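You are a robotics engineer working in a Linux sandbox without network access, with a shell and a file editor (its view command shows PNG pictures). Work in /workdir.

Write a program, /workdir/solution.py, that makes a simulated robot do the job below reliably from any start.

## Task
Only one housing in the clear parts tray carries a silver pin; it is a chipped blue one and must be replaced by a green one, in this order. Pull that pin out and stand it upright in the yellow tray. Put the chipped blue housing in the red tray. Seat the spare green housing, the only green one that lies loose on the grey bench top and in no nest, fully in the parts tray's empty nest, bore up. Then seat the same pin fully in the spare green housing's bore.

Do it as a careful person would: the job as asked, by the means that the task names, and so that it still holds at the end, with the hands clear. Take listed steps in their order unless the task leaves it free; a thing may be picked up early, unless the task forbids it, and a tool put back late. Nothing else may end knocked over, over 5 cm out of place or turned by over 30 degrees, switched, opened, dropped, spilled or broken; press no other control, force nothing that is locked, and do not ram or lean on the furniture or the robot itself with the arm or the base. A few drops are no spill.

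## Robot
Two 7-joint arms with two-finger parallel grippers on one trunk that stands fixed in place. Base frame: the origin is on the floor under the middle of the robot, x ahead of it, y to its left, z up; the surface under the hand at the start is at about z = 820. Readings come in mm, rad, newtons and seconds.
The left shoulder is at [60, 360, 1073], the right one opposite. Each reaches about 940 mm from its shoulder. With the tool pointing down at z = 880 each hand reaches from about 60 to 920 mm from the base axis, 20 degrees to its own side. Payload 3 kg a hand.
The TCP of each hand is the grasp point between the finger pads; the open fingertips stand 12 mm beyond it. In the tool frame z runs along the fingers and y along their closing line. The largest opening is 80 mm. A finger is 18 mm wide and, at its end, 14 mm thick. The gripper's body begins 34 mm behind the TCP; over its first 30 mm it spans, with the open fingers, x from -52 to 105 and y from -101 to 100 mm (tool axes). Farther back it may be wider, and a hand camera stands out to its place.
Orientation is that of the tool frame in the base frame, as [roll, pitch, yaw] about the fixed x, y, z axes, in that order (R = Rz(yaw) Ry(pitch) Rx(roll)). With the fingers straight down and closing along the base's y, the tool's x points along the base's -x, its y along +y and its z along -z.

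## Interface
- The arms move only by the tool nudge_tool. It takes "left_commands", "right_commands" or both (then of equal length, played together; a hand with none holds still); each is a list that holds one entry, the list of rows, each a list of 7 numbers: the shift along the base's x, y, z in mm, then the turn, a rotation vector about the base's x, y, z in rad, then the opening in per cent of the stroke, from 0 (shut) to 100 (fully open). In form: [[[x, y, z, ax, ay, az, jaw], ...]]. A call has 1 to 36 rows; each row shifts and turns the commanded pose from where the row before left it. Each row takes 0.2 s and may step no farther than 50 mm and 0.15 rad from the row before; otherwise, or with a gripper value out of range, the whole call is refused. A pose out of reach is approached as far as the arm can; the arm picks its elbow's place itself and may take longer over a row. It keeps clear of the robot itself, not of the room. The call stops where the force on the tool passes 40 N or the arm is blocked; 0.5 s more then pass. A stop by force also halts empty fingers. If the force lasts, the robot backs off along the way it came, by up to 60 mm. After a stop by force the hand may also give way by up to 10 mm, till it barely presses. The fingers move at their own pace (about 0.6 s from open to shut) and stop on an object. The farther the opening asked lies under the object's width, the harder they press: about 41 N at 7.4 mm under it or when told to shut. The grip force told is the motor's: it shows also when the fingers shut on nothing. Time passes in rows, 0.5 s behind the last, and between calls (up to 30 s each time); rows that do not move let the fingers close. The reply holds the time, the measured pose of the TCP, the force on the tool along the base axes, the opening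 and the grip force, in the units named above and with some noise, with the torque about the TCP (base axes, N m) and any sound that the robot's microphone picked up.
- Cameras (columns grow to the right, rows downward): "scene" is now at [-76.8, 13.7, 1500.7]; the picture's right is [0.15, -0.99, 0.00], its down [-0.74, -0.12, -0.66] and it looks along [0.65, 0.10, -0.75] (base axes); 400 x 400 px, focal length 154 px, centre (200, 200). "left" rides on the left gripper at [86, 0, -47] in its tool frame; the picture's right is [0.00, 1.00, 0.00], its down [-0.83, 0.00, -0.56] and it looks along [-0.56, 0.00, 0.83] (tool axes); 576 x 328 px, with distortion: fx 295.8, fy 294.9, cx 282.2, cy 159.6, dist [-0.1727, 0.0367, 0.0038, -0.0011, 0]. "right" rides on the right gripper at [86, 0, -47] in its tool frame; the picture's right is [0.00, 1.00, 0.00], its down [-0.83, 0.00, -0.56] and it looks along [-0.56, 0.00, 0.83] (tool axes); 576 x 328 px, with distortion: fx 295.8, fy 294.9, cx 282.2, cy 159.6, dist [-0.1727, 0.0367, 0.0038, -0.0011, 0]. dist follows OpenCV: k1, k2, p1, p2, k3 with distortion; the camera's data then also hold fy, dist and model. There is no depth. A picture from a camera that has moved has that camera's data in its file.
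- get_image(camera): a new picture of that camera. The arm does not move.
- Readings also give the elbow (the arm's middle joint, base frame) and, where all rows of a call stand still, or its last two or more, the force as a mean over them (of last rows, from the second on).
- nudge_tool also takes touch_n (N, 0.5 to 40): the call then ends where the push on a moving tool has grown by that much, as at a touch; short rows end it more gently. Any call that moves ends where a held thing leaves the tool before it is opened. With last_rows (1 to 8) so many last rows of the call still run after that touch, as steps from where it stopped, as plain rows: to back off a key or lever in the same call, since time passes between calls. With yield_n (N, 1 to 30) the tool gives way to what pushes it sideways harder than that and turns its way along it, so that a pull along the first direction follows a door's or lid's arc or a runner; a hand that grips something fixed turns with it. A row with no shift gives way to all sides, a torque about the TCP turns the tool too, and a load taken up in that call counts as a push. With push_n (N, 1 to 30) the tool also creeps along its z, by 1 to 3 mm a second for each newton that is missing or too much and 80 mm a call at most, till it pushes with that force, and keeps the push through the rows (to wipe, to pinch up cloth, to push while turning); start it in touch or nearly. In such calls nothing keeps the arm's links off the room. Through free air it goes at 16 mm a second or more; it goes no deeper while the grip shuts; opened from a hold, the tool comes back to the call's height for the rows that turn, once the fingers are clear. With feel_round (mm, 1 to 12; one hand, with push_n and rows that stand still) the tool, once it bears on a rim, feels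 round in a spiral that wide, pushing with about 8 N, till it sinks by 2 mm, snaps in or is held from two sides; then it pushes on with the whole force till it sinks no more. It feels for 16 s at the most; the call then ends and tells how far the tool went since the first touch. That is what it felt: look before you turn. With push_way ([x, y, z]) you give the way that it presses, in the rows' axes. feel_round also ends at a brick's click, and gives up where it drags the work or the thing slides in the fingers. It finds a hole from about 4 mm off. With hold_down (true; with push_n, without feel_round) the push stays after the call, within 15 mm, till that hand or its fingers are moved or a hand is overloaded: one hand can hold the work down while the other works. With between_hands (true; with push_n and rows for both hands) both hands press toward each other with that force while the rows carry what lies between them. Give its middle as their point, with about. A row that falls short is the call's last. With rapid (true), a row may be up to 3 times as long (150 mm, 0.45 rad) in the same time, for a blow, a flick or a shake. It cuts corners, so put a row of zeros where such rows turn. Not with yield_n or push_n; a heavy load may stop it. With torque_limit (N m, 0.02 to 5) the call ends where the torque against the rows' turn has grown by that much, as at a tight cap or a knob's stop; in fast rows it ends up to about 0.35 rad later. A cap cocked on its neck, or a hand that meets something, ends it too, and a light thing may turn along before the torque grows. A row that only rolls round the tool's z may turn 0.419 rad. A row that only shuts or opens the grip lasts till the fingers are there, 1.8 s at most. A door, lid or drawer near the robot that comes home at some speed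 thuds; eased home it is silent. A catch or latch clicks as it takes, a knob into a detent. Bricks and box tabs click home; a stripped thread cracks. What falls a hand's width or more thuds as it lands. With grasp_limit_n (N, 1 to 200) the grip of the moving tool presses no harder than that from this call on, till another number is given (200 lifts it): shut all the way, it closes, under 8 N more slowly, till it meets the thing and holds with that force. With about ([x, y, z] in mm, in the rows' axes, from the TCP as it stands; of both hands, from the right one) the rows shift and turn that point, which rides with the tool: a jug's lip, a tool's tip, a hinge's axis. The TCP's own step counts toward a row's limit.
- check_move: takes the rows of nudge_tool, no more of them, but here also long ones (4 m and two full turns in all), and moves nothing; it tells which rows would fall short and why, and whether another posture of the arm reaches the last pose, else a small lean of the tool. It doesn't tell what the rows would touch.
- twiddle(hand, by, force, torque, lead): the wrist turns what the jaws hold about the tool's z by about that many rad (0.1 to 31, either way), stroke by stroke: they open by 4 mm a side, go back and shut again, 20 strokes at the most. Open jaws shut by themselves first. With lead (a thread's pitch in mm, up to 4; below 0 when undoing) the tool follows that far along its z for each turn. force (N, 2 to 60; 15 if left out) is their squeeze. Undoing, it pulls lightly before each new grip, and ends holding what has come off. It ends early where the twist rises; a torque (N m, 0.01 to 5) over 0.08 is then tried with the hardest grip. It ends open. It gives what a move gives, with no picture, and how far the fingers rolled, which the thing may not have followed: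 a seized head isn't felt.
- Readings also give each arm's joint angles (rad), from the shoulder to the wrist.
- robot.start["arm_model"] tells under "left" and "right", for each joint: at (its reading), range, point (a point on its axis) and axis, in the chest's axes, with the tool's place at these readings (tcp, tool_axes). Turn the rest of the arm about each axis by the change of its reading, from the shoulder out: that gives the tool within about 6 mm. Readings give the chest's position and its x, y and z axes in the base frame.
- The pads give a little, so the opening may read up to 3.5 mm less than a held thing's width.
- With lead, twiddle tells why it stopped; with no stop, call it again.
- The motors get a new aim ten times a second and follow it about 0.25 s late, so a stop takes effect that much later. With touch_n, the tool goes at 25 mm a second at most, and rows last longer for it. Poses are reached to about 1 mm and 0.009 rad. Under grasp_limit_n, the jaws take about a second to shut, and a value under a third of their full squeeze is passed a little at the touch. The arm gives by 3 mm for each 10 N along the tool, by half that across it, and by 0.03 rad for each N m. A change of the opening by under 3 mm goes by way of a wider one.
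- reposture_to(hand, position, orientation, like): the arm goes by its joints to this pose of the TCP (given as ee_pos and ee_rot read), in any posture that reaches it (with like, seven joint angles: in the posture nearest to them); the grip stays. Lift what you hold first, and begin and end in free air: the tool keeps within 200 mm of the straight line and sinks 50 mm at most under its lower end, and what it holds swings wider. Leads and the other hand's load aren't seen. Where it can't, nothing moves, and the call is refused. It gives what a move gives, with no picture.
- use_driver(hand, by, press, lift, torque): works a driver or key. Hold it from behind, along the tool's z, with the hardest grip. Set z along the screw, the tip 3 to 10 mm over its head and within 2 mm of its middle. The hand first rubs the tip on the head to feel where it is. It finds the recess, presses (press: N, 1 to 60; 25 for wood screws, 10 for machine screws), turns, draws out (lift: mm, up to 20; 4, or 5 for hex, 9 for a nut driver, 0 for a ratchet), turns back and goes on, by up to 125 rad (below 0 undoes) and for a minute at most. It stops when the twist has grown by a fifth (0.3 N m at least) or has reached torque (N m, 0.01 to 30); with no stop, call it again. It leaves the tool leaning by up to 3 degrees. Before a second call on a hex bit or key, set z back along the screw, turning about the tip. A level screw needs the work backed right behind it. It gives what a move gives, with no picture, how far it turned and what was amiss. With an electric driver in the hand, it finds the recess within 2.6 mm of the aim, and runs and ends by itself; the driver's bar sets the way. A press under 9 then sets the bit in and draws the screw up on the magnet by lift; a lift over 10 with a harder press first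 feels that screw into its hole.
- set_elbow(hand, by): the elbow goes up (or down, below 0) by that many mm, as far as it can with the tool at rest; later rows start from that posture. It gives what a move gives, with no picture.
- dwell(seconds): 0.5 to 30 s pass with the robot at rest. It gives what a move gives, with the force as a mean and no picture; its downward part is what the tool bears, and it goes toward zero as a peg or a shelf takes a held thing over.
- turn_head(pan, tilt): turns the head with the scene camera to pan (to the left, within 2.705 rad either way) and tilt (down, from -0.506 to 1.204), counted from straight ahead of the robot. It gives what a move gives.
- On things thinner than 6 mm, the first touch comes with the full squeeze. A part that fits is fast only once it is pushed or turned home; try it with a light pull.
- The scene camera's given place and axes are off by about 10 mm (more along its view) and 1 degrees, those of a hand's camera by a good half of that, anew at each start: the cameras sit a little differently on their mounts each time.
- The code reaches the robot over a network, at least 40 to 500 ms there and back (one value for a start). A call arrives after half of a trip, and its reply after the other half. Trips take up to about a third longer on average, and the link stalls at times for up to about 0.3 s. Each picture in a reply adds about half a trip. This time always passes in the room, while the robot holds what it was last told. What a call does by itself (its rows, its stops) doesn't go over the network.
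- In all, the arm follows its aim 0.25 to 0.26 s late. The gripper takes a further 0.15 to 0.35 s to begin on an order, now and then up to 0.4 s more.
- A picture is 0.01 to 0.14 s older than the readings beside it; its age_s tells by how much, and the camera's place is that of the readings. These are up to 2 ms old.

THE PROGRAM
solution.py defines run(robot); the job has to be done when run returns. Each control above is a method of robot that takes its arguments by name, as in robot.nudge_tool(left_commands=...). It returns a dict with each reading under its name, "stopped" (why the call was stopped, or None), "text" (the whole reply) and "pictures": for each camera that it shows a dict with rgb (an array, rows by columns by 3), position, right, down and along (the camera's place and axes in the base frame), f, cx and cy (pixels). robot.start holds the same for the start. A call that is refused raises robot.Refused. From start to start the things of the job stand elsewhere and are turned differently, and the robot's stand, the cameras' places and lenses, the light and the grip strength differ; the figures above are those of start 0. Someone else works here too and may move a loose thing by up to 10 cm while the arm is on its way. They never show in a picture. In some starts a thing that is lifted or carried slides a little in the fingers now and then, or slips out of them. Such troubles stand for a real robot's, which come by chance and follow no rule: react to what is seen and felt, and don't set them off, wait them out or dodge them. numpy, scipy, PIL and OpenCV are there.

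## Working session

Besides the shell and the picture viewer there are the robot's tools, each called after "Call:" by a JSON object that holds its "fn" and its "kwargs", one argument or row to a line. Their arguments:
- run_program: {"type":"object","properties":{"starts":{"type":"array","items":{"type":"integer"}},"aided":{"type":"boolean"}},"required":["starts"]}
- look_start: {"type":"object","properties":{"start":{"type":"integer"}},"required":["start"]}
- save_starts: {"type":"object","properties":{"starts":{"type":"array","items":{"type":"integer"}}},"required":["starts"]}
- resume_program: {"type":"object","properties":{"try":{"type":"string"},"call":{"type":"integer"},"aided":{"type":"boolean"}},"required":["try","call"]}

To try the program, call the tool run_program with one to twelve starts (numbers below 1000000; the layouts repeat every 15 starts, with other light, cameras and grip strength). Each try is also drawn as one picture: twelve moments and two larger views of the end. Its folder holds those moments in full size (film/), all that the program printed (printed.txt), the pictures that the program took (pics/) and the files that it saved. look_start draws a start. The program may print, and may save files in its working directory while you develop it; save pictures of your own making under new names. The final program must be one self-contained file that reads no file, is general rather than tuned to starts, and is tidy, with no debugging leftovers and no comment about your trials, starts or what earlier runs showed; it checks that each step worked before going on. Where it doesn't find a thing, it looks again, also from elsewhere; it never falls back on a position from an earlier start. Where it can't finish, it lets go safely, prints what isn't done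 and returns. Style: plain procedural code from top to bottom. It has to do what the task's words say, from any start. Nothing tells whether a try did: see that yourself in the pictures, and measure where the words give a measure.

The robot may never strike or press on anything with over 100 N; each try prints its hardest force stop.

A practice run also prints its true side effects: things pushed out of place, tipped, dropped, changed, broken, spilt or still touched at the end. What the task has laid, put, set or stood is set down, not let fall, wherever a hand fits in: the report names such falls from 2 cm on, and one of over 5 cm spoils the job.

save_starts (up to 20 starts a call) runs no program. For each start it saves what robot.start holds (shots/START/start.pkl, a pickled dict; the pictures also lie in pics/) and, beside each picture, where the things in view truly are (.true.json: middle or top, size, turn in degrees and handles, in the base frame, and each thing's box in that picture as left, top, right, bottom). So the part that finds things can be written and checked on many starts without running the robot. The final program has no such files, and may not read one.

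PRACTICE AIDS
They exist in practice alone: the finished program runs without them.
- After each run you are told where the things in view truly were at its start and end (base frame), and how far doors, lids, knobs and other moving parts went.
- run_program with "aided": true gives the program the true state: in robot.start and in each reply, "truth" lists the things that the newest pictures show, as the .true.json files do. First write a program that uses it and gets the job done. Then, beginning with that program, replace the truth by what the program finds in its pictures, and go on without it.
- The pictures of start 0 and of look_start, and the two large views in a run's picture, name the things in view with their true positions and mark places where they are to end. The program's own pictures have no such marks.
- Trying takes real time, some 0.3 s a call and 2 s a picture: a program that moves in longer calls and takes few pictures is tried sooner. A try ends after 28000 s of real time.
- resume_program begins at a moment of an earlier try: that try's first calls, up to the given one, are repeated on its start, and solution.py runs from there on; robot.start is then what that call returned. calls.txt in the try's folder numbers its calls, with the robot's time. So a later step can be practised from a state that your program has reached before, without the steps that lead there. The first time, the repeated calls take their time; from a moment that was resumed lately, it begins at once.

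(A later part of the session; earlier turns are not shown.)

Call:
{"fn": "run_program", "kwargs": {
  "starts": [112,113,114,115,116,117,118,119,120,121,122,123]
}}

```text
start 112: the program ran to its end; ended at 266 s after 143 calls; force stops 0; side effects: none; picture: runs/026_start112/film.png
truly, at the start (base frame, mm): short aluminium pin middle [871.0, 129.0, 911.0], turned -90.0 degrees; hold tray top [590.0, 145.0, 822.0], turned -90.0 degrees; chipped bearing housing middle [871.0, 129.0, 898.0], turned -90.0 degrees; reject tray middle [590.0, -135.0, 837.0], turned -90.0 degrees; spare bearing housing middle [342.0, -19.0, 830.0], turned -51.0 degrees; middle left green nest top [871.0, 129.0, 887.0], turned -90.0 degrees; bore top [342.0, -19.0, 820.0], turned -31.0 degrees; inspect button middle [555.0, 262.0, 880.0], slid to -0.0 (shut 0.0, open 4.0); recipe dial middle [555.0, 317.0, 880.0], turned to -45.0 degrees (shut -45.0, open 45.0); aluminium pin middle [533.0, -249.0, 853.0], turned -90.0 degrees; beacon switch middle [555.0, 372.0, 880.0], turned to 90.0 degrees (shut 0.0, open 90.0); aluminium pin middle [637.0, -249.0, 853.0], turned -90.0 degrees; aluminium pin middle [585.0, -301.0, 853.0], turned -90.0 degrees; bearing housing middle [772.0, -218.0, 898.0], turned -90.0 degrees; pin block middle [585.0, -275.0, 832.0], turned 0.0 degrees; camera switch middle [555.0, 425.0, 880.0], turned to 90.0 degrees (shut 0.0, open 90.0)
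truly, at the end (base frame, mm): short aluminium pin middle [872.0, 126.0, 911.0], turned -91.0 degrees; hold tray top [590.0, 145.0, 822.0], turned -90.0 degrees; chipped bearing housing middle [590.0, -135.0, 835.0], turned -124.0 degrees; reject tray middle [590.0, -135.0, 837.0], turned -90.0 degrees; spare bearing housing middle [872.0, 127.0, 897.0], turned -90.0 degrees; middle left green nest top [871.0, 129.0, 887.0], turned -90.0 degrees; bore top [872.0, 127.0, 887.0], turned -70.0 degrees; camera data plug middle [540.0, -483.0, 877.0], turned 90.0 degrees; camera switch middle [555.0, 425.0, 880.0], turned to 90.0 degrees (shut 0.0, open 90.0); laptop power plug middle [540.0, -397.0, 865.0], turned 90.0 degrees; beacon switch middle [555.0, 372.0, 880.0], turned to 90.0 degrees (shut 0.0, open 90.0); recipe dial middle [555.0, 317.0, 880.0], turned to -45.0 degrees (shut -45.0, open 45.0); laptop middle [719.0, -717.0, 973.0], turned -122.0 degrees; inspect button middle [555.0, 262.0, 880.0], slid to -0.0 (shut 0.0, open 4.0); aluminium pin middle [585.0, -301.0, 853.0], turned -90.0 degrees; aluminium pin middle [533.0, -249.0, 853.0], turned -90.0 degrees
truly, parts that move: inspect button slides from 0 (shut) to 4 (open) mm: -0 at the start, -0 to -0 on the way, -0 at the end; recipe dial turns from -45 (shut) to 45 (open) degrees: -45 at the start, -45 to -45 on the way, -45 at the end; beacon switch turns from 0 (shut) to 90 (open) degrees: 90 at the start, 90 to 90 on the way, 90 at the end; camera switch turns from 0 (shut) to 90 (open) degrees: 90 at the start, 90 to 90 on the way, 90 at the end
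The job is done.

start 113: the program ran to its end; ended at 230 s after 131 calls; force stops 0; side effects: none; picture: runs/026_start113/film.png
truly, at the start (base frame, mm): short aluminium pin middle [871.0, 179.0, 911.0], turned -90.0 degrees; hold tray top [590.0, 195.0, 822.0], turned -90.0 degrees; chipped bearing housing middle [871.0, 179.0, 898.0], turned -90.0 degrees; reject tray middle [590.0, -85.0, 837.0], turned -90.0 degrees; spare bearing housing middle [422.0, -103.0, 830.0], turned 7.0 degrees; middle left green nest top [871.0, 179.0, 887.0], turned -90.0 degrees; bore top [422.0, -103.0, 820.0], turned 27.0 degrees; inspect button middle [555.0, 312.0, 880.0], slid to -0.0 (shut 0.0, open 4.0); recipe dial middle [555.0, 367.0, 880.0], turned to -45.0 degrees (shut -45.0, open 45.0); beacon switch middle [555.0, 422.0, 880.0], turned to 90.0 degrees (shut 0.0, open 90.0); camera switch middle [555.0, 475.0, 880.0], turned to 90.0 degrees (shut 0.0, open 90.0); hold tray middle [590.0, 195.0, 837.0], turned -90.0 degrees; aluminium pin middle [533.0, -199.0, 853.0], turned -90.0 degrees; bearing housing middle [772.0, 179.0, 897.0], turned -91.0 degrees; aluminium pin middle [585.0, -251.0, 853.0], turned -90.0 degrees; aluminium pin middle [637.0, -199.0, 853.0], turned -90.0 degrees
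truly, at the end (base frame, mm): short aluminium pin middle [871.0, 178.0, 911.0], turned -90.0 degrees; hold tray top [590.0, 195.0, 822.0], turned -90.0 degrees; chipped bearing housing middle [590.0, -86.0, 835.0], turned -127.0 degrees; reject tray middle [590.0, -85.0, 837.0], turned -90.0 degrees; spare bearing housing middle [871.0, 178.0, 897.0], turned -90.0 degrees; middle left green nest top [871.0, 179.0, 887.0], turned -90.0 degrees; bore top [871.0, 178.0, 887.0], turned -70.0 degrees; camera data plug middle [540.0, -433.0, 877.0], turned 90.0 degrees; laptop power plug middle [540.0, -347.0, 865.0], turned 90.0 degrees; inspect button middle [555.0, 312.0, 880.0], slid to -0.0 (shut 0.0, open 4.0); laptop middle [719.0, -667.0, 973.0], turned -122.0 degrees; aluminium pin middle [585.0, -251.0, 853.0], turned -90.0 degrees
truly, parts that move: inspect button slides from 0 (shut) to 4 (open) mm: -0 at the start, -0 to -0 on the way, -0 at the end; recipe dial turns from -45 (shut) to 45 (open) degrees: -45 at the start, -45 to -45 on the way, -45 at the end; beacon switch turns from 0 (shut) to 90 (open) degrees: 90 at the start, 90 to 90 on the way, 90 at the end; camera switch turns from 0 (shut) to 90 (open) degrees: 90 at the start, 90 to 90 on the way, 90 at the end
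The job is done.

start 114: the program ran to its end; ended at 242 s after 136 calls; force stops 0; side effects: none; picture: runs/026_start114/film.png
truly, at the start (base frame, mm): short aluminium pin middle [871.0, 29.0, 911.0], turned -90.0 degrees; hold tray top [590.0, 45.0, 822.0], turned -90.0 degrees; chipped bearing housing middle [871.0, 29.0, 898.0], turned -90.0 degrees; reject tray middle [590.0, -235.0, 837.0], turned -90.0 degrees; spare bearing housing middle [246.0, 97.0, 830.0], turned 19.0 degrees; middle left green nest top [871.0, 29.0, 887.0], turned -90.0 degrees; bore top [246.0, 97.0, 820.0], turned 39.0 degrees; recipe dial middle [555.0, 217.0, 880.0], turned to -45.0 degrees (shut -45.0, open 45.0); beacon switch middle [555.0, 272.0, 880.0], turned to 90.0 degrees (shut 0.0, open 90.0); inspect button middle [555.0, 162.0, 880.0], slid to -0.0 (shut 0.0, open 4.0); bearing housing middle [772.0, -236.0, 898.0], turned -91.0 degrees; camera switch middle [555.0, 325.0, 880.0], turned to 90.0 degrees (shut 0.0, open 90.0); bearing housing middle [772.0, -131.0, 897.0], turned -90.0 degrees; bearing housing middle [772.0, -318.0, 898.0], turned -90.0 degrees; bearing housing middle [772.0, -52.0, 897.0], turned -90.0 degrees; aluminium pin middle [637.0, -349.0, 853.0], turned -90.0 degrees
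truly, at the end (base frame, mm): short aluminium pin middle [870.0, 30.0, 911.0], turned -89.0 degrees; hold tray top [590.0, 45.0, 822.0], turned -90.0 degrees; chipped bearing housing middle [590.0, -236.0, 835.0], turned -117.0 degrees; reject tray middle [590.0, -235.0, 837.0], turned -90.0 degrees; spare bearing housing middle [870.0, 30.0, 897.0], turned -92.0 degrees; middle left green nest top [871.0, 29.0, 887.0], turned -90.0 degrees; bore top [870.0, 30.0, 887.0], turned -72.0 degrees; camera data plug middle [540.0, -583.0, 877.0], turned 90.0 degrees; laptop power plug middle [540.0, -497.0, 865.0], turned 90.0 degrees; aluminium pin middle [585.0, -401.0, 853.0], turned -90.0 degrees; aluminium pin middle [533.0, -349.0, 853.0], turned -90.0 degrees; pin block middle [585.0, -375.0, 832.0], turned 0.0 degrees; aluminium pin middle [637.0, -349.0, 853.0], turned -90.0 degrees; recipe dial middle [555.0, 217.0, 880.0], turned to -45.0 degrees (shut -45.0, open 45.0)
truly, parts that move: recipe dial turns from -45 (shut) to 45 (open) degrees: -45 at the start, -45 to -45 on the way, -45 at the end; beacon switch turns from 0 (shut) to 90 (open) degrees: 90 at the start, 90 to 90 on the way, 90 at the end; inspect button slides from 0 (shut) to 4 (open) mm: -0 at the start, -0 to -0 on the way, -0 at the end; camera switch turns from 0 (shut) to 90 (open) degrees: 90 at the start, 90 to 90 on the way, 90 at the end
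The job is done.

start 115: the program ran to its end; ended at 250 s after 133 calls; force stops 0; side effects: none; picture: runs/026_start115/film.png
truly, at the start (base frame, mm): short aluminium pin middle [871.0, 129.0, 911.0], turned -90.0 degrees; hold tray top [590.0, 145.0, 822.0], turned -90.0 degrees; chipped bearing housing middle [871.0, 129.0, 898.0], turned -90.0 degrees; reject tray middle [590.0, -135.0, 837.0], turned -90.0 degrees; spare bearing housing middle [280.0, 219.0, 830.0], turned 127.0 degrees; middle left green nest top [871.0, 129.0, 887.0], turned -90.0 degrees; bore top [280.0, 219.0, 820.0], turned 147.0 degrees; bearing housing middle [772.0, -136.0, 898.0], turned -91.0 degrees; aluminium pin middle [637.0, -249.0, 853.0], turned -90.0 degrees; bearing housing middle [772.0, -31.0, 897.0], turned -90.0 degrees; aluminium pin middle [533.0, -249.0, 853.0], turned -90.0 degrees; bearing housing middle [772.0, -218.0, 898.0], turned -90.0 degrees; pass tray middle [590.0, 5.0, 837.0], turned -90.0 degrees; aluminium pin middle [585.0, -301.0, 853.0], turned -90.0 degrees; beacon switch middle [555.0, 372.0, 880.0], turned to 90.0 degrees (shut 0.0, open 90.0); pin block middle [585.0, -275.0, 832.0], turned 0.0 degrees
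truly, at the end (base frame, mm): short aluminium pin middle [871.0, 129.0, 911.0], turned -89.0 degrees; hold tray top [590.0, 145.0, 822.0], turned -90.0 degrees; chipped bearing housing middle [589.0, -135.0, 835.0], turned -125.0 degrees; reject tray middle [590.0, -135.0, 837.0], turned -90.0 degrees; spare bearing housing middle [871.0, 129.0, 897.0], turned -90.0 degrees; middle left green nest top [871.0, 129.0, 887.0], turned -90.0 degrees; bore top [871.0, 129.0, 887.0], turned -70.0 degrees; camera data plug middle [540.0, -483.0, 877.0], turned 90.0 degrees; laptop power plug middle [540.0, -397.0, 865.0], turned 90.0 degrees; laptop middle [719.0, -717.0, 973.0], turned -122.0 degrees; aluminium pin middle [585.0, -301.0, 853.0], turned -90.0 degrees; aluminium pin middle [533.0, -249.0, 853.0], turned -90.0 degrees; pin block middle [585.0, -275.0, 832.0], turned 0.0 degrees
truly, parts that move: beacon switch turns from 0 (shut) to 90 (open) degrees: 90 at the start, 90 to 90 on the way, 90 at the end; recipe dial turns from -45 (shut) to 45 (open) degrees: -45 at the start, -45 to -45 on the way, -45 at the end; camera switch turns from 0 (shut) to 90 (open) degrees: 90 at the start, 90 to 90 on the way, 90 at the end; inspect button slides from 0 (shut) to 4 (open) mm: -0 at the start, -0 to -0 on the way, -0 at the end
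The job is done.

start 116: the program ran to its end; ended at 217 s after 139 calls; force stops 0; side effects: none; picture: runs/026_start116/film.png
truly, at the start (base frame, mm): short aluminium pin middle [871.0, 179.0, 911.0], turned -90.0 degrees; hold tray top [590.0, 195.0, 822.0], turned -90.0 degrees; chipped bearing housing middle [871.0, 179.0, 898.0], turned -90.0 degrees; reject tray middle [590.0, -85.0, 837.0], turned -90.0 degrees; spare bearing housing middle [339.0, -149.0, 830.0], turned 53.0 degrees; middle left green nest top [871.0, 179.0, 887.0], turned -90.0 degrees; bore top [339.0, -149.0, 820.0], turned 73.0 degrees; recipe dial middle [555.0, 367.0, 880.0], turned to -45.0 degrees (shut -45.0, open 45.0); inspect button middle [555.0, 312.0, 880.0], slid to -0.0 (shut 0.0, open 4.0); beacon switch middle [555.0, 422.0, 880.0], turned to 90.0 degrees (shut 0.0, open 90.0); camera switch middle [555.0, 475.0, 880.0], turned to 90.0 degrees (shut 0.0, open 90.0); bearing housing middle [772.0, -168.0, 898.0], turned -90.0 degrees; bearing housing middle [772.0, -86.0, 898.0], turned -91.0 degrees; hold tray middle [590.0, 195.0, 837.0], turned -90.0 degrees; bearing housing middle [772.0, -248.0, 898.0], turned -90.0 degrees; aluminium pin middle [637.0, -199.0, 853.0], turned -90.0 degrees
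truly, at the end (base frame, mm): short aluminium pin middle [871.0, 176.0, 911.0], turned -91.0 degrees; hold tray top [590.0, 195.0, 822.0], turned -90.0 degrees; chipped bearing housing middle [591.0, -86.0, 835.0], turned -128.0 degrees; reject tray middle [590.0, -85.0, 837.0], turned -90.0 degrees; spare bearing housing middle [871.0, 177.0, 897.0], turned 90.0 degrees; middle left green nest top [871.0, 179.0, 887.0], turned -90.0 degrees; bore top [871.0, 177.0, 887.0], turned 110.0 degrees; camera switch middle [555.0, 475.0, 880.0], turned to 90.0 degrees (shut 0.0, open 90.0); camera data plug middle [540.0, -433.0, 877.0], turned 90.0 degrees; beacon switch middle [555.0, 422.0, 880.0], turned to 90.0 degrees (shut 0.0, open 90.0); recipe dial middle [555.0, 367.0, 880.0], turned to -45.0 degrees (shut -45.0, open 45.0); laptop power plug middle [540.0, -347.0, 865.0], turned 90.0 degrees; laptop middle [719.0, -667.0, 973.0], turned -122.0 degrees; aluminium pin middle [585.0, -251.0, 853.0], turned -90.0 degrees
truly, parts that move: recipe dial turns from -45 (shut) to 45 (open) degrees: -45 at the start, -45 to -45 on the way, -45 at the end; inspect button slides from 0 (shut) to 4 (open) mm: -0 at the start, -0 to -0 on the way, -0 at the end; beacon switch turns from 0 (shut) to 90 (open) degrees: 90 at the start, 90 to 90 on the way, 90 at the end; camera switch turns from 0 (shut) to 90 (open) degrees: 90 at the start, 90 to 90 on the way, 90 at the end
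The job is done.

start 117: the program ran to its end; ended at 205 s after 134 calls; force stops 0; side effects: none; picture: runs/026_start117/film.png
truly, at the start (base frame, mm): short aluminium pin middle [871.0, 179.0, 911.0], turned -90.0 degrees; hold tray top [590.0, 195.0, 822.0], turned -90.0 degrees; chipped bearing housing middle [871.0, 179.0, 898.0], turned -90.0 degrees; reject tray middle [590.0, -85.0, 837.0], turned -90.0 degrees; spare bearing housing middle [369.0, 63.0, 830.0], turned 113.0 degrees; middle left green nest top [871.0, 179.0, 887.0], turned -90.0 degrees; bore top [369.0, 63.0, 820.0], turned 133.0 degrees; bearing housing middle [772.0, -86.0, 898.0], turned -91.0 degrees; bearing housing middle [772.0, -168.0, 898.0], turned -90.0 degrees; bearing housing middle [772.0, 19.0, 897.0], turned -90.0 degrees; bearing housing middle [772.0, -248.0, 898.0], turned -90.0 degrees; aluminium pin middle [637.0, -199.0, 853.0], turned -90.0 degrees; bearing housing middle [871.0, -86.0, 898.0], turned -90.0 degrees; bearing housing middle [871.0, -168.0, 898.0], turned -90.0 degrees; inspect button middle [555.0, 312.0, 880.0], slid to -0.0 (shut 0.0, open 4.0); recipe dial middle [555.0, 367.0, 880.0], turned to -45.0 degrees (shut -45.0, open 45.0)
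truly, at the end (base frame, mm): short aluminium pin middle [872.0, 176.0, 911.0], turned -91.0 degrees; hold tray top [590.0, 195.0, 822.0], turned -90.0 degrees; chipped bearing housing middle [591.0, -84.0, 835.0], turned -128.0 degrees; reject tray middle [590.0, -85.0, 837.0], turned -90.0 degrees; spare bearing housing middle [872.0, 177.0, 897.0], turned 90.0 degrees; middle left green nest top [871.0, 179.0, 887.0], turned -90.0 degrees; bore top [872.0, 177.0, 887.0], turned 110.0 degrees; camera switch middle [555.0, 475.0, 880.0], turned to 90.0 degrees (shut 0.0, open 90.0); camera data plug middle [540.0, -433.0, 877.0], turned 90.0 degrees; beacon switch middle [555.0, 422.0, 880.0], turned to 90.0 degrees (shut 0.0, open 90.0); recipe dial middle [555.0, 367.0, 880.0], turned to -45.0 degrees (shut -45.0, open 45.0); laptop power plug middle [540.0, -347.0, 865.0], turned 90.0 degrees; laptop middle [719.0, -667.0, 973.0], turned -122.0 degrees; aluminium pin middle [585.0, -251.0, 853.0], turned -90.0 degrees
truly, parts that move: inspect button slides from 0 (shut) to 4 (open) mm: -0 at the start, -0 to -0 on the way, -0 at the end; recipe dial turns from -45 (shut) to 45 (open) degrees: -45 at the start, -45 to -45 on the way, -45 at the end; beacon switch turns from 0 (shut) to 90 (open) degrees: 90 at the start, 90 to 90 on the way, 90 at the end; camera switch turns from 0 (shut) to 90 (open) degrees: 90 at the start, 90 to 90 on the way, 90 at the end
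The job is done.

start 118: the program ran to its end; ended at 224 s after 135 calls; force stops 0; side effects: none; picture: runs/026_start118/film.png
truly, at the start (base frame, mm): short aluminium pin middle [871.0, 129.0, 911.0], turned -90.0 degrees; hold tray top [590.0, 145.0, 822.0], turned -90.0 degrees; chipped bearing housing middle [871.0, 129.0, 898.0], turned -90.0 degrees; reject tray middle [590.0, -135.0, 837.0], turned -90.0 degrees; spare bearing housing middle [294.0, 43.0, 830.0], turned 138.0 degrees; middle left green nest top [871.0, 129.0, 887.0], turned -90.0 degrees; bore top [294.0, 43.0, 820.0], turned 158.0 degrees; inspect button middle [555.0, 262.0, 880.0], slid to -0.0 (shut 0.0, open 4.0); recipe dial middle [555.0, 317.0, 880.0], turned to -45.0 degrees (shut -45.0, open 45.0); beacon switch middle [555.0, 372.0, 880.0], turned to 90.0 degrees (shut 0.0, open 90.0); camera switch middle [555.0, 425.0, 880.0], turned to 90.0 degrees (shut 0.0, open 90.0); hold tray middle [590.0, 145.0, 837.0], turned -90.0 degrees; aluminium pin middle [533.0, -249.0, 853.0], turned -90.0 degrees; bearing housing middle [772.0, 129.0, 897.0], turned -91.0 degrees; aluminium pin middle [637.0, -249.0, 853.0], turned -90.0 degrees; aluminium pin middle [585.0, -301.0, 853.0], turned -90.0 degrees
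truly, at the end (base frame, mm): short aluminium pin middle [871.0, 126.0, 911.0], turned -90.0 degrees; hold tray top [590.0, 145.0, 822.0], turned -90.0 degrees; chipped bearing housing middle [591.0, -135.0, 835.0], turned -126.0 degrees; reject tray middle [590.0, -135.0, 837.0], turned -90.0 degrees; spare bearing housing middle [871.0, 127.0, 897.0], turned 90.0 degrees; middle left green nest top [871.0, 129.0, 887.0], turned -90.0 degrees; bore top [871.0, 127.0, 887.0], turned 110.0 degrees; camera data plug middle [540.0, -483.0, 877.0], turned 90.0 degrees; camera switch middle [555.0, 425.0, 880.0], turned to 90.0 degrees (shut 0.0, open 90.0); laptop power plug middle [540.0, -397.0, 865.0], turned 90.0 degrees; beacon switch middle [555.0, 372.0, 880.0], turned to 90.0 degrees (shut 0.0, open 90.0); laptop middle [719.0, -717.0, 973.0], turned -122.0 degrees; inspect button middle [555.0, 262.0, 880.0], slid to -0.0 (shut 0.0, open 4.0); aluminium pin middle [585.0, -301.0, 853.0], turned -90.0 degrees; aluminium pin middle [533.0, -249.0, 853.0], turned -90.0 degrees; pin block middle [585.0, -275.0, 832.0], turned 0.0 degrees
truly, parts that move: inspect button slides from 0 (shut) to 4 (open) mm: -0 at the start, -0 to -0 on the way, -0 at the end; recipe dial turns from -45 (shut) to 45 (open) degrees: -45 at the start, -45 to -45 on the way, -45 at the end; beacon switch turns from 0 (shut) to 90 (open) degrees: 90 at the start, 90 to 90 on the way, 90 at the end; camera switch turns from 0 (shut) to 90 (open) degrees: 90 at the start, 90 to 90 on the way, 90 at the end
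The job is done.

start 119: the program ran to its end; ended at 217 s after 127 calls; force stops 0; side effects: none; picture: runs/026_start119/film.png
truly, at the start (base frame, mm): short aluminium pin middle [871.0, 79.0, 911.0], turned -90.0 degrees; hold tray top [590.0, 95.0, 822.0], turned -90.0 degrees; chipped bearing housing middle [871.0, 79.0, 898.0], turned -90.0 degrees; reject tray middle [590.0, -185.0, 837.0], turned -90.0 degrees; spare bearing housing middle [316.0, 27.0, 830.0], turned -139.0 degrees; middle left green nest top [871.0, 79.0, 887.0], turned -90.0 degrees; bore top [316.0, 27.0, 820.0], turned -119.0 degrees; recipe dial middle [555.0, 267.0, 880.0], turned to -45.0 degrees (shut -45.0, open 45.0); inspect button middle [555.0, 212.0, 880.0], slid to -0.0 (shut 0.0, open 4.0); beacon switch middle [555.0, 322.0, 880.0], turned to 90.0 degrees (shut 0.0, open 90.0); camera switch middle [555.0, 375.0, 880.0], turned to 90.0 degrees (shut 0.0, open 90.0); bearing housing middle [772.0, -186.0, 898.0], turned -91.0 degrees; bearing housing middle [772.0, -268.0, 898.0], turned -90.0 degrees; aluminium pin middle [637.0, -299.0, 853.0], turned -90.0 degrees; bearing housing middle [772.0, -348.0, 898.0], turned -90.0 degrees; bearing housing middle [772.0, -81.0, 897.0], turned -90.0 degrees
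truly, at the end (base frame, mm): short aluminium pin middle [870.0, 79.0, 911.0], turned -90.0 degrees; hold tray top [590.0, 95.0, 822.0], turned -90.0 degrees; chipped bearing housing middle [589.0, -185.0, 835.0], turned -121.0 degrees; reject tray middle [590.0, -185.0, 837.0], turned -90.0 degrees; spare bearing housing middle [871.0, 79.0, 897.0], turned 90.0 degrees; middle left green nest top [871.0, 79.0, 887.0], turned -90.0 degrees; bore top [871.0, 79.0, 887.0], turned 110.0 degrees; camera data plug middle [540.0, -533.0, 877.0], turned 90.0 degrees; laptop power plug middle [540.0, -447.0, 865.0], turned 90.0 degrees; aluminium pin middle [585.0, -351.0, 853.0], turned -90.0 degrees; aluminium pin middle [533.0, -299.0, 853.0], turned -90.0 degrees; recipe dial middle [555.0, 267.0, 880.0], turned to -45.0 degrees (shut -45.0, open 45.0); pin block middle [585.0, -325.0, 832.0], turned 0.0 degrees; laptop middle [719.0, -767.0, 973.0], turned -122.0 degrees; aluminium pin middle [637.0, -299.0, 853.0], turned -90.0 degrees; inspect button middle [555.0, 212.0, 880.0], slid to -0.0 (shut 0.0, open 4.0)
truly, parts that move: recipe dial turns from -45 (shut) to 45 (open) degrees: -45 at the start, -45 to -45 on the way, -45 at the end; inspect button slides from 0 (shut) to 4 (open) mm: -0 at the start, -0 to -0 on the way, -0 at the end; beacon switch turns from 0 (shut) to 90 (open) degrees: 90 at the start, 90 to 90 on the way, 90 at the end; camera switch turns from 0 (shut) to 90 (open) degrees: 90 at the start, 90 to 90 on the way, 90 at the end
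The job is done.

start 120: the program ran to its end; ended at 333 s after 161 calls; force stops 0; side effects: none; picture: runs/026_start120/film.png
truly, at the start (base frame, mm): short aluminium pin middle [871.0, 129.0, 911.0], turned -90.0 degrees; hold tray top [453.0, 167.0, 823.0], turned -88.0 degrees; chipped bearing housing middle [871.0, 129.0, 898.0], turned -90.0 degrees; reject tray middle [590.0, -135.0, 837.0], turned -90.0 degrees; spare bearing housing middle [277.0, 145.0, 830.0], turned -66.0 degrees; middle left green nest top [871.0, 129.0, 887.0], turned -90.0 degrees; bore top [277.0, 145.0, 820.0], turned -46.0 degrees; bearing housing middle [772.0, -136.0, 898.0], turned -91.0 degrees; bearing housing middle [772.0, -31.0, 897.0], turned -90.0 degrees; beacon switch middle [555.0, 372.0, 880.0], turned to 90.0 degrees (shut 0.0, open 90.0); camera switch middle [555.0, 425.0, 880.0], turned to 90.0 degrees (shut 0.0, open 90.0); recipe dial middle [555.0, 317.0, 880.0], turned to -45.0 degrees (shut -45.0, open 45.0); bearing housing middle [772.0, -218.0, 898.0], turned -90.0 degrees; bearing housing middle [772.0, 48.0, 897.0], turned -90.0 degrees; inspect button middle [555.0, 262.0, 880.0], slid to -0.0 (shut 0.0, open 4.0); aluminium pin middle [637.0, -249.0, 853.0], turned -90.0 degrees
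truly, at the end (base frame, mm): short aluminium pin middle [871.0, 130.0, 911.0], turned -91.0 degrees; hold tray top [453.0, 167.0, 823.0], turned -88.0 degrees; chipped bearing housing middle [590.0, -134.0, 835.0], turned -124.0 degrees; reject tray middle [590.0, -135.0, 837.0], turned -90.0 degrees; spare bearing housing middle [871.0, 131.0, 897.0], turned 90.0 degrees; middle left green nest top [871.0, 129.0, 887.0], turned -90.0 degrees; bore top [871.0, 131.0, 887.0], turned 110.0 degrees; camera data plug middle [540.0, -483.0, 877.0], turned 90.0 degrees; laptop power plug middle [540.0, -397.0, 865.0], turned 90.0 degrees; laptop middle [719.0, -717.0, 973.0], turned -122.0 degrees; inspect button middle [555.0, 262.0, 880.0], slid to -0.0 (shut 0.0, open 4.0); aluminium pin middle [585.0, -301.0, 853.0], turned -90.0 degrees; aluminium pin middle [533.0, -249.0, 853.0], turned -90.0 degrees; pin block middle [585.0, -275.0, 832.0], turned 0.0 degrees
truly, parts that move: beacon switch turns from 0 (shut) to 90 (open) degrees: 90 at the start, 90 to 90 on the way, 90 at the end; camera switch turns from 0 (shut) to 90 (open) degrees: 90 at the start, 90 to 90 on the way, 90 at the end; recipe dial turns from -45 (shut) to 45 (open) degrees: -45 at the start, -45 to -45 on the way, -45 at the end; inspect button slides from 0 (shut) to 4 (open) mm: -0 at the start, -0 to -0 on the way, -0 at the end
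seating the spare housing in the nest: the spare housing is no longer where it was
The job is done.

start 121: the program ran to its end; ended at 248 s after 136 calls; force stops 0; side effects: none; picture: runs/026_start121/film.png
truly, at the start (base frame, mm): short aluminium pin middle [871.0, 79.0, 911.0], turned -90.0 degrees; hold tray top [590.0, 95.0, 822.0], turned -90.0 degrees; chipped bearing housing middle [871.0, 79.0, 898.0], turned -90.0 degrees; reject tray middle [590.0, -185.0, 837.0], turned -90.0 degrees; spare bearing housing middle [350.0, 176.0, 830.0], turned -42.0 degrees; middle left green nest top [871.0, 79.0, 887.0], turned -90.0 degrees; bore top [350.0, 176.0, 820.0], turned -22.0 degrees; inspect button middle [555.0, 212.0, 880.0], slid to -0.0 (shut 0.0, open 4.0); recipe dial middle [555.0, 267.0, 880.0], turned to -45.0 degrees (shut -45.0, open 45.0); bearing housing middle [772.0, -186.0, 898.0], turned -91.0 degrees; beacon switch middle [555.0, 322.0, 880.0], turned to 90.0 degrees (shut 0.0, open 90.0); bearing housing middle [772.0, -268.0, 898.0], turned -90.0 degrees; aluminium pin middle [637.0, -299.0, 853.0], turned -90.0 degrees; camera switch middle [555.0, 375.0, 880.0], turned to 90.0 degrees (shut 0.0, open 90.0); bearing housing middle [772.0, -81.0, 897.0], turned -90.0 degrees; aluminium pin middle [533.0, -299.0, 853.0], turned -90.0 degrees
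truly, at the end (base frame, mm): short aluminium pin middle [872.0, 78.0, 911.0], turned -90.0 degrees; hold tray top [590.0, 95.0, 822.0], turned -90.0 degrees; chipped bearing housing middle [590.0, -183.0, 835.0], turned -121.0 degrees; reject tray middle [590.0, -185.0, 837.0], turned -90.0 degrees; spare bearing housing middle [872.0, 78.0, 897.0], turned 90.0 degrees; middle left green nest top [871.0, 79.0, 887.0], turned -90.0 degrees; bore top [872.0, 78.0, 887.0], turned 110.0 degrees; camera data plug middle [540.0, -533.0, 877.0], turned 90.0 degrees; laptop power plug middle [540.0, -447.0, 865.0], turned 90.0 degrees; aluminium pin middle [585.0, -351.0, 853.0], turned -90.0 degrees; aluminium pin middle [533.0, -299.0, 853.0], turned -90.0 degrees; pin block middle [585.0, -325.0, 832.0], turned 0.0 degrees; laptop middle [719.0, -767.0, 973.0], turned -122.0 degrees; aluminium pin middle [637.0, -299.0, 853.0], turned -90.0 degrees
truly, parts that move: inspect button slides from 0 (shut) to 4 (open) mm: -0 at the start, -0 to -0 on the way, -0 at the end; recipe dial turns from -45 (shut) to 45 (open) degrees: -45 at the start, -45 to -45 on the way, -45 at the end; beacon switch turns from 0 (shut) to 90 (open) degrees: 90 at the start, 90 to 90 on the way, 90 at the end; camera switch turns from 0 (shut) to 90 (open) degrees: 90 at the start, 90 to 90 on the way, 90 at the end
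The job is done.

start 122: the program ran to its end; ended at 231 s after 141 calls; force stops 0; side effects: none; picture: runs/026_start122/film.png
truly, at the start (base frame, mm): hold tray top [590.0, 145.0, 822.0], turned -90.0 degrees; chipped bearing housing middle [871.0, 129.0, 898.0], turned -90.0 degrees; reject tray middle [590.0, -135.0, 837.0], turned -90.0 degrees; spare bearing housing middle [378.0, 95.0, 830.0], turned -67.0 degrees; middle left green nest top [871.0, 129.0, 887.0], turned -90.0 degrees; bore top [378.0, 95.0, 820.0], turned -47.0 degrees; beacon switch middle [555.0, 372.0, 880.0], turned to 90.0 degrees (shut 0.0, open 90.0); recipe dial middle [555.0, 317.0, 880.0], turned to -45.0 degrees (shut -45.0, open 45.0); camera switch middle [555.0, 425.0, 880.0], turned to 90.0 degrees (shut 0.0, open 90.0); inspect button middle [555.0, 262.0, 880.0], slid to -0.0 (shut 0.0, open 4.0); aluminium pin middle [533.0, -249.0, 853.0], turned -90.0 degrees; hold tray middle [590.0, 145.0, 837.0], turned -90.0 degrees; aluminium pin middle [637.0, -249.0, 853.0], turned -90.0 degrees; aluminium pin middle [585.0, -301.0, 853.0], turned -90.0 degrees; bearing housing middle [772.0, -136.0, 898.0], turned -91.0 degrees; pass tray middle [590.0, 5.0, 837.0], turned -90.0 degrees
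truly, at the end (base frame, mm): short aluminium pin middle [870.0, 127.0, 911.0], turned -90.0 degrees; hold tray top [590.0, 145.0, 822.0], turned -90.0 degrees; chipped bearing housing middle [589.0, -136.0, 835.0], turned -124.0 degrees; reject tray middle [590.0, -135.0, 837.0], turned -90.0 degrees; spare bearing housing middle [869.0, 127.0, 897.0], turned -90.0 degrees; middle left green nest top [871.0, 129.0, 887.0], turned -90.0 degrees; bore top [869.0, 127.0, 887.0], turned -70.0 degrees; camera data plug middle [540.0, -483.0, 877.0], turned 90.0 degrees; laptop power plug middle [540.0, -397.0, 865.0], turned 90.0 degrees; laptop middle [719.0, -717.0, 973.0], turned -122.0 degrees; inspect button middle [555.0, 262.0, 880.0], slid to -0.0 (shut 0.0, open 4.0); aluminium pin middle [585.0, -301.0, 853.0], turned -90.0 degrees; aluminium pin middle [533.0, -249.0, 853.0], turned -90.0 degrees; pin block middle [585.0, -275.0, 832.0], turned 0.0 degrees
truly, parts that move: beacon switch turns from 0 (shut) to 90 (open) degrees: 90 at the start, 90 to 90 on the way, 90 at the end; recipe dial turns from -45 (shut) to 45 (open) degrees: -45 at the start, -45 to -45 on the way, -45 at the end; camera switch turns from 0 (shut) to 90 (open) degrees: 90 at the start, 90 to 90 on the way, 90 at the end; inspect button slides from 0 (shut) to 4 (open) mm: -0 at the start, -0 to -0 on the way, -0 at the end
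The job is done.

start 123: the program ran to its end; ended at 249 s after 152 calls; force stops 0; side effects: none; picture: runs/026_start123/film.png
truly, at the start (base frame, mm): hold tray top [400.0, 3.0, 822.0], turned -164.0 degrees; chipped bearing housing middle [871.0, -71.0, 898.0], turned -90.0 degrees; reject tray middle [590.0, -335.0, 837.0], turned -90.0 degrees; spare bearing housing middle [350.0, -228.0, 830.0], turned -118.0 degrees; middle left green nest top [871.0, -71.0, 887.0], turned -90.0 degrees; bore top [350.0, -228.0, 820.0], turned -98.0 degrees; recipe dial middle [555.0, 117.0, 880.0], turned to -45.0 degrees (shut -45.0, open 45.0); beacon switch middle [555.0, 172.0, 880.0], turned to 90.0 degrees (shut 0.0, open 90.0); inspect button middle [555.0, 62.0, 880.0], slid to -0.0 (shut 0.0, open 4.0); camera switch middle [555.0, 225.0, 880.0], turned to 90.0 degrees (shut 0.0, open 90.0); aluminium pin middle [533.0, -449.0, 853.0], turned -90.0 degrees; pass tray middle [590.0, -195.0, 837.0], turned -90.0 degrees; aluminium pin middle [637.0, -449.0, 853.0], turned -90.0 degrees; hold tray middle [400.0, 3.0, 837.0], turned -164.0 degrees; aluminium pin middle [585.0, -501.0, 853.0], turned -90.0 degrees; bearing housing middle [772.0, -336.0, 898.0], turned -91.0 degrees
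truly, at the end (base frame, mm): hold tray top [400.0, 3.0, 822.0], turned -164.0 degrees; chipped bearing housing middle [590.0, -335.0, 835.0], turned -159.0 degrees; reject tray middle [590.0, -335.0, 837.0], turned -90.0 degrees; spare bearing housing middle [871.0, -73.0, 897.0], turned 90.0 degrees; middle left green nest top [871.0, -71.0, 887.0], turned -90.0 degrees; bore top [871.0, -73.0, 887.0], turned 110.0 degrees; laptop power plug middle [540.0, -597.0, 865.0], turned 90.0 degrees; aluminium pin middle [533.0, -449.0, 853.0], turned -90.0 degrees; camera data plug middle [540.0, -683.0, 877.0], turned 90.0 degrees; aluminium pin middle [585.0, -501.0, 853.0], turned -90.0 degrees; pin block middle [585.0, -475.0, 832.0], turned 0.0 degrees; aluminium pin middle [637.0, -449.0, 853.0], turned -90.0 degrees; camera switch middle [555.0, 225.0, 880.0], turned to 90.0 degrees (shut 0.0, open 90.0); bearing housing middle [772.0, -498.0, 898.0], turned -90.0 degrees
truly, parts that move: recipe dial turns from -45 (shut) to 45 (open) degrees: -45 at the start, -45 to -45 on the way, -45 at the end; beacon switch turns from 0 (shut) to 90 (open) degrees: 90 at the start, 90 to 90 on the way, 90 at the end; inspect button slides from 0 (shut) to 4 (open) mm: -0 at the start, -0 to -0 on the way, -0 at the end; camera switch turns from 0 (shut) to 90 (open) degrees: 90 at the start, 90 to 90 on the way, 90 at the end
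seating the spare housing in the nest: the nest does not show empty
The job is done.
```

```bash
cd /workdir/runs/026_start123; ls pics | grep png | tr '\n' ' '; ls film; cat /workdir/dev/fin.py; grep -n "" calls.txt | sed -n '88,118p' | cut -c1-110
```

```text
000_left.png 000_right.png 000_scene.png 005_scene.png 008_right.png 010_right.png 013_right.png 016_right.png 018_right.png 020_right.png 023_right.png 025_right.png 028_right.png 030_right.png 034_right.png 043_right.png 046_right.png 049_right.png 052_right.png 055_right.png 057_right.png 063_right.png 075_right.png 078_right.png 081_right.png 084_right.png 086_right.png 089_right.png 091_right.png 094_right.png 096_right.png 101_right.png 104_right.png 115_right.png 131_right.png 132_right.png 134_right.png 136_right.png 140_right.png 143_right.png 145_right.png 147_right.png 151_right.png 158_right.png 159_right.png 161_right.png 163_right.png 169_right.png 173_right.png 176_right.png 178_right.png 00_0s.png
01_17s.png
02_32s.png
03_53s.png
04_74s.png
05_87s.png
06_105s.png
07_122s.png
08_154s.png
09_187s.png
10_210s.png
11_249s.png
from off import *
import json
def fpics(d): return sorted(glob.glob(f'/workdir/runs/{d}/pics/*.png'))
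def fload(f,m=np.zeros(6),opening=80.):
    j=json.load(open(f[:-4]+'.json')); j['rgb']=cv2.imread(f)[...,::-1].copy()
    v=make_view(j,m,None if 'scene' in f else opening,np.array([85.9,0,-47.5])); v['raw']=j['rgb']; return v
if __name__=='__main__':
    for f in fpics(sys.argv[1])[int(sys.argv[2]):int(sys.argv[3])]:
        j=json.load(open(f[:-4]+'.json'))
        ax=np.column_stack([j['right'],j['down'],j['along']]);t=ax@CAMERA_AXES.T;p=np.array(j['position'])-t@[85.9,0,-47.5]
        print(f.split('/')[-1],p.round(),'h%.0f l%.0f'%(np.degrees(np.arctan2(t[0,1],-t[1,1])),np.degrees(np.arctan2(t[2,0],-t[2,2]))))
88:88 152.6 s nudge_tool
89:89 153.8 s nudge_tool
90:90 155.2 s nudge_tool
91:91 156.6 s nudge_tool
92:92 164.5 s nudge_tool
93:93 166.7 s nudge_tool
94:94 166.8 s get_image
95:95 169.8 s nudge_tool
96:96 170.7 s set_elbow
97:97 172.9 s nudge_tool
98:98 173.8 s set_elbow
99:99 175.9 s nudge_tool
100:100 176.8 s set_elbow
101:101 179.0 s nudge_tool
102:102 180.3 s set_elbow
103:103 187.0 s reposture_to
104:104 192.0 s nudge_tool
105:105 192.1 s get_image
106:106 192.3 s get_image
107:107 194.7 s nudge_tool
108:108 194.8 s get_image
109:109 195.8 s nudge_tool
110:110 195.9 s get_image
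111:111 196.9 s nudge_tool
112:112 198.5 s nudge_tool
113:113 198.6 s get_image
114:114 200.2 s nudge_tool
115:115 201.6 s nudge_tool
116:116 201.7 s get_image
117:117 203.8 s nudge_tool
118:118 203.9 s get_image
```

View /workdir/runs/026_start123/film.png

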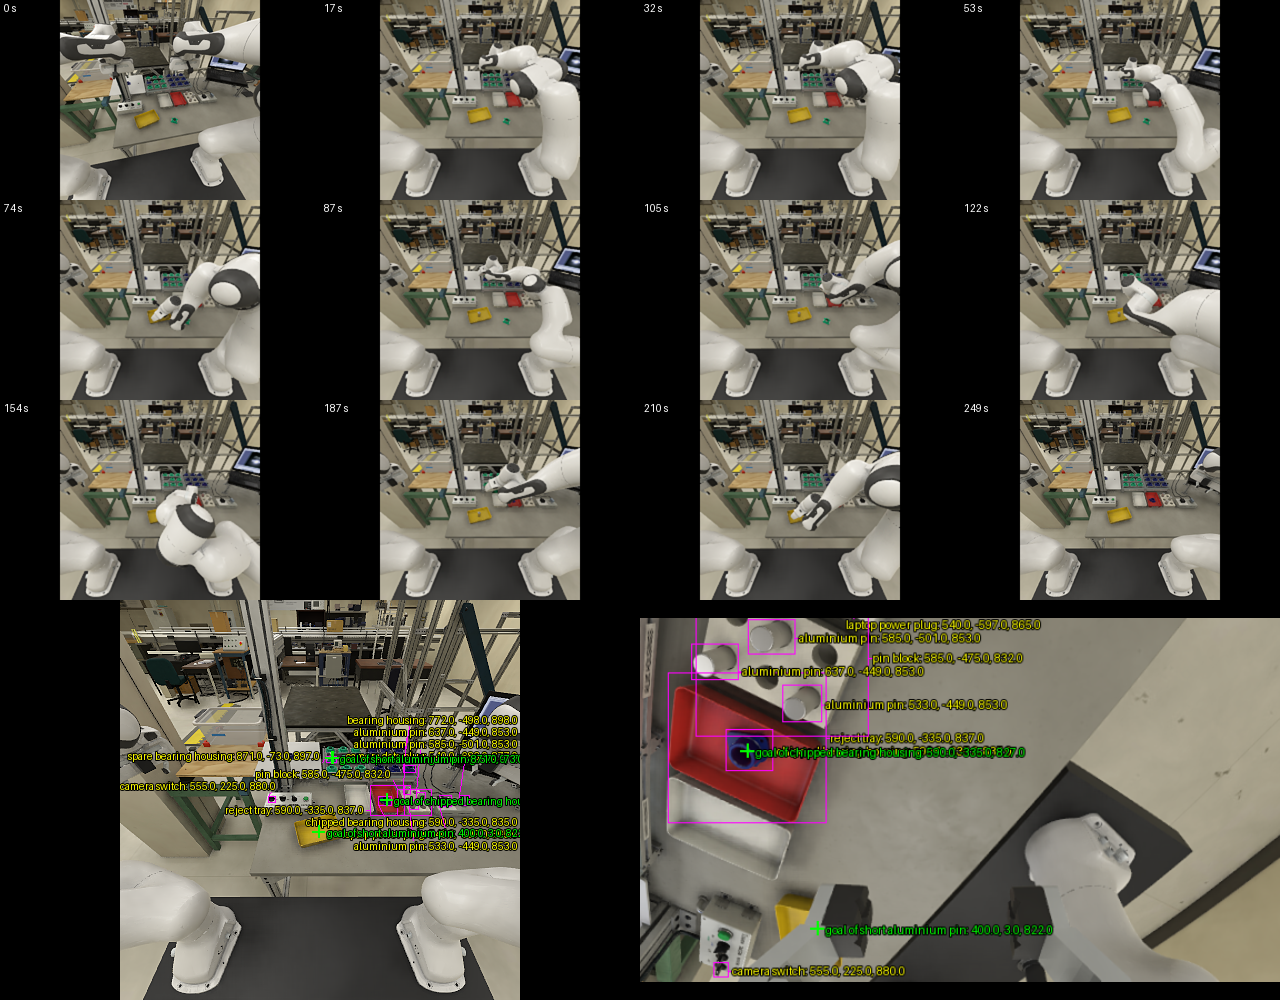

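```bash
cd /workdir; ls runs/026_start123/pics | tail -12; cat runs/026_start123/printed.txt; cd dev; python3 fin.py 026_start123 108 135
```

```text
161_right.json
161_right.png
163_right.json
163_right.png
169_right.json
169_right.png
173_right.json
173_right.png
176_right.json
176_right.png
178_right.json
178_right.png
seating the spare housing in the nest: the nest does not show empty
The job is done.
```

View /workdir/runs/026_start123/pics/178_right.png

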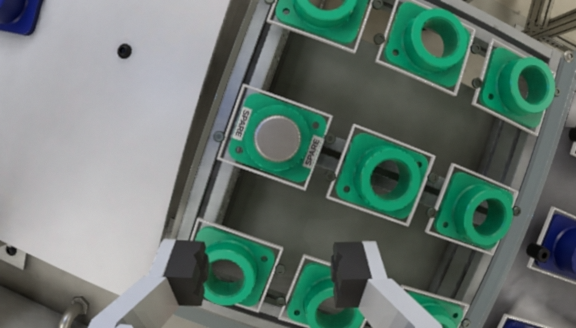

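View /workdir/runs/026_start123/pics/115_right.png

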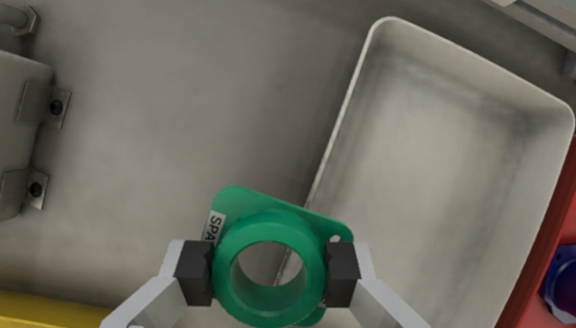

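```bash
cd /workdir; sed -n 82,112p runs/026_start123/calls.txt | cut -c1-420; cat dev/fin.py; ls runs/026_start123/pics | grep png | tr '\n' ' '
```

```text
82 147.0 s get_image
83 148.2 s nudge_tool
84 149.8 s nudge_tool
85 149.9 s get_image
86 150.9 s nudge_tool
87 151.8 s nudge_tool
88 152.6 s nudge_tool
89 153.8 s nudge_tool
90 155.2 s nudge_tool
91 156.6 s nudge_tool
92 164.5 s nudge_tool
93 166.7 s nudge_tool
94 166.8 s get_image
95 169.8 s nudge_tool
96 170.7 s set_elbow
97 172.9 s nudge_tool
98 173.8 s set_elbow
99 175.9 s nudge_tool
100 176.8 s set_elbow
101 179.0 s nudge_tool
102 180.3 s set_elbow
103 187.0 s reposture_to
104 192.0 s nudge_tool
105 192.1 s get_image
106 192.3 s get_image
107 194.7 s nudge_tool
108 194.8 s get_image
109 195.8 s nudge_tool
110 195.9 s get_image
111 196.9 s nudge_tool
112 198.5 s nudge_tool
from off import *
import json
def fpics(d): return sorted(glob.glob(f'/workdir/runs/{d}/pics/*.png'))
def fload(f,m=np.zeros(6),opening=80.):
    j=json.load(open(f[:-4]+'.json')); j['rgb']=cv2.imread(f)[...,::-1].copy()
    v=make_view(j,m,None if 'scene' in f else opening,np.array([85.9,0,-47.5])); v['raw']=j['rgb']; return v
if __name__=='__main__':
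    for f in fpics(sys.argv[1])[int(sys.argv[2]):int(sys.argv[3])]:
        j=json.load(open(f[:-4]+'.json'))
        ax=np.column_stack([j['right'],j['down'],j['along']]);t=ax@CAMERA_AXES.T;p=np.array(j['position'])-t@[85.9,0,-47.5]
        print(f.split('/')[-1],p.round(),'h%.0f l%.0f'%(np.degrees(np.arctan2(t[0,1],-t[1,1])),np.degrees(np.arctan2(t[2,0],-t[2,2]))))
000_left.png 000_right.png 000_scene.png 005_scene.png 008_right.png 010_right.png 013_right.png 016_right.png 018_right.png 020_right.png 023_right.png 025_right.png 028_right.png 030_right.png 034_right.png 043_right.png 046_right.png 049_right.png 052_right.png 055_right.png 057_right.png 063_right.png 075_right.png 078_right.png 081_right.png 084_right.png 086_right.png 089_right.png 091_right.png 094_right.png 096_right.png 101_right.png 104_right.png 115_right.png 131_right.png 132_right.png 134_right.png 136_right.png 140_right.png 143_right.png 145_right.png 147_right.png 151_right.png 158_right.png 159_right.png 161_right.png 163_right.png 169_right.png 173_right.png 176_right.png 178_right.png 
```

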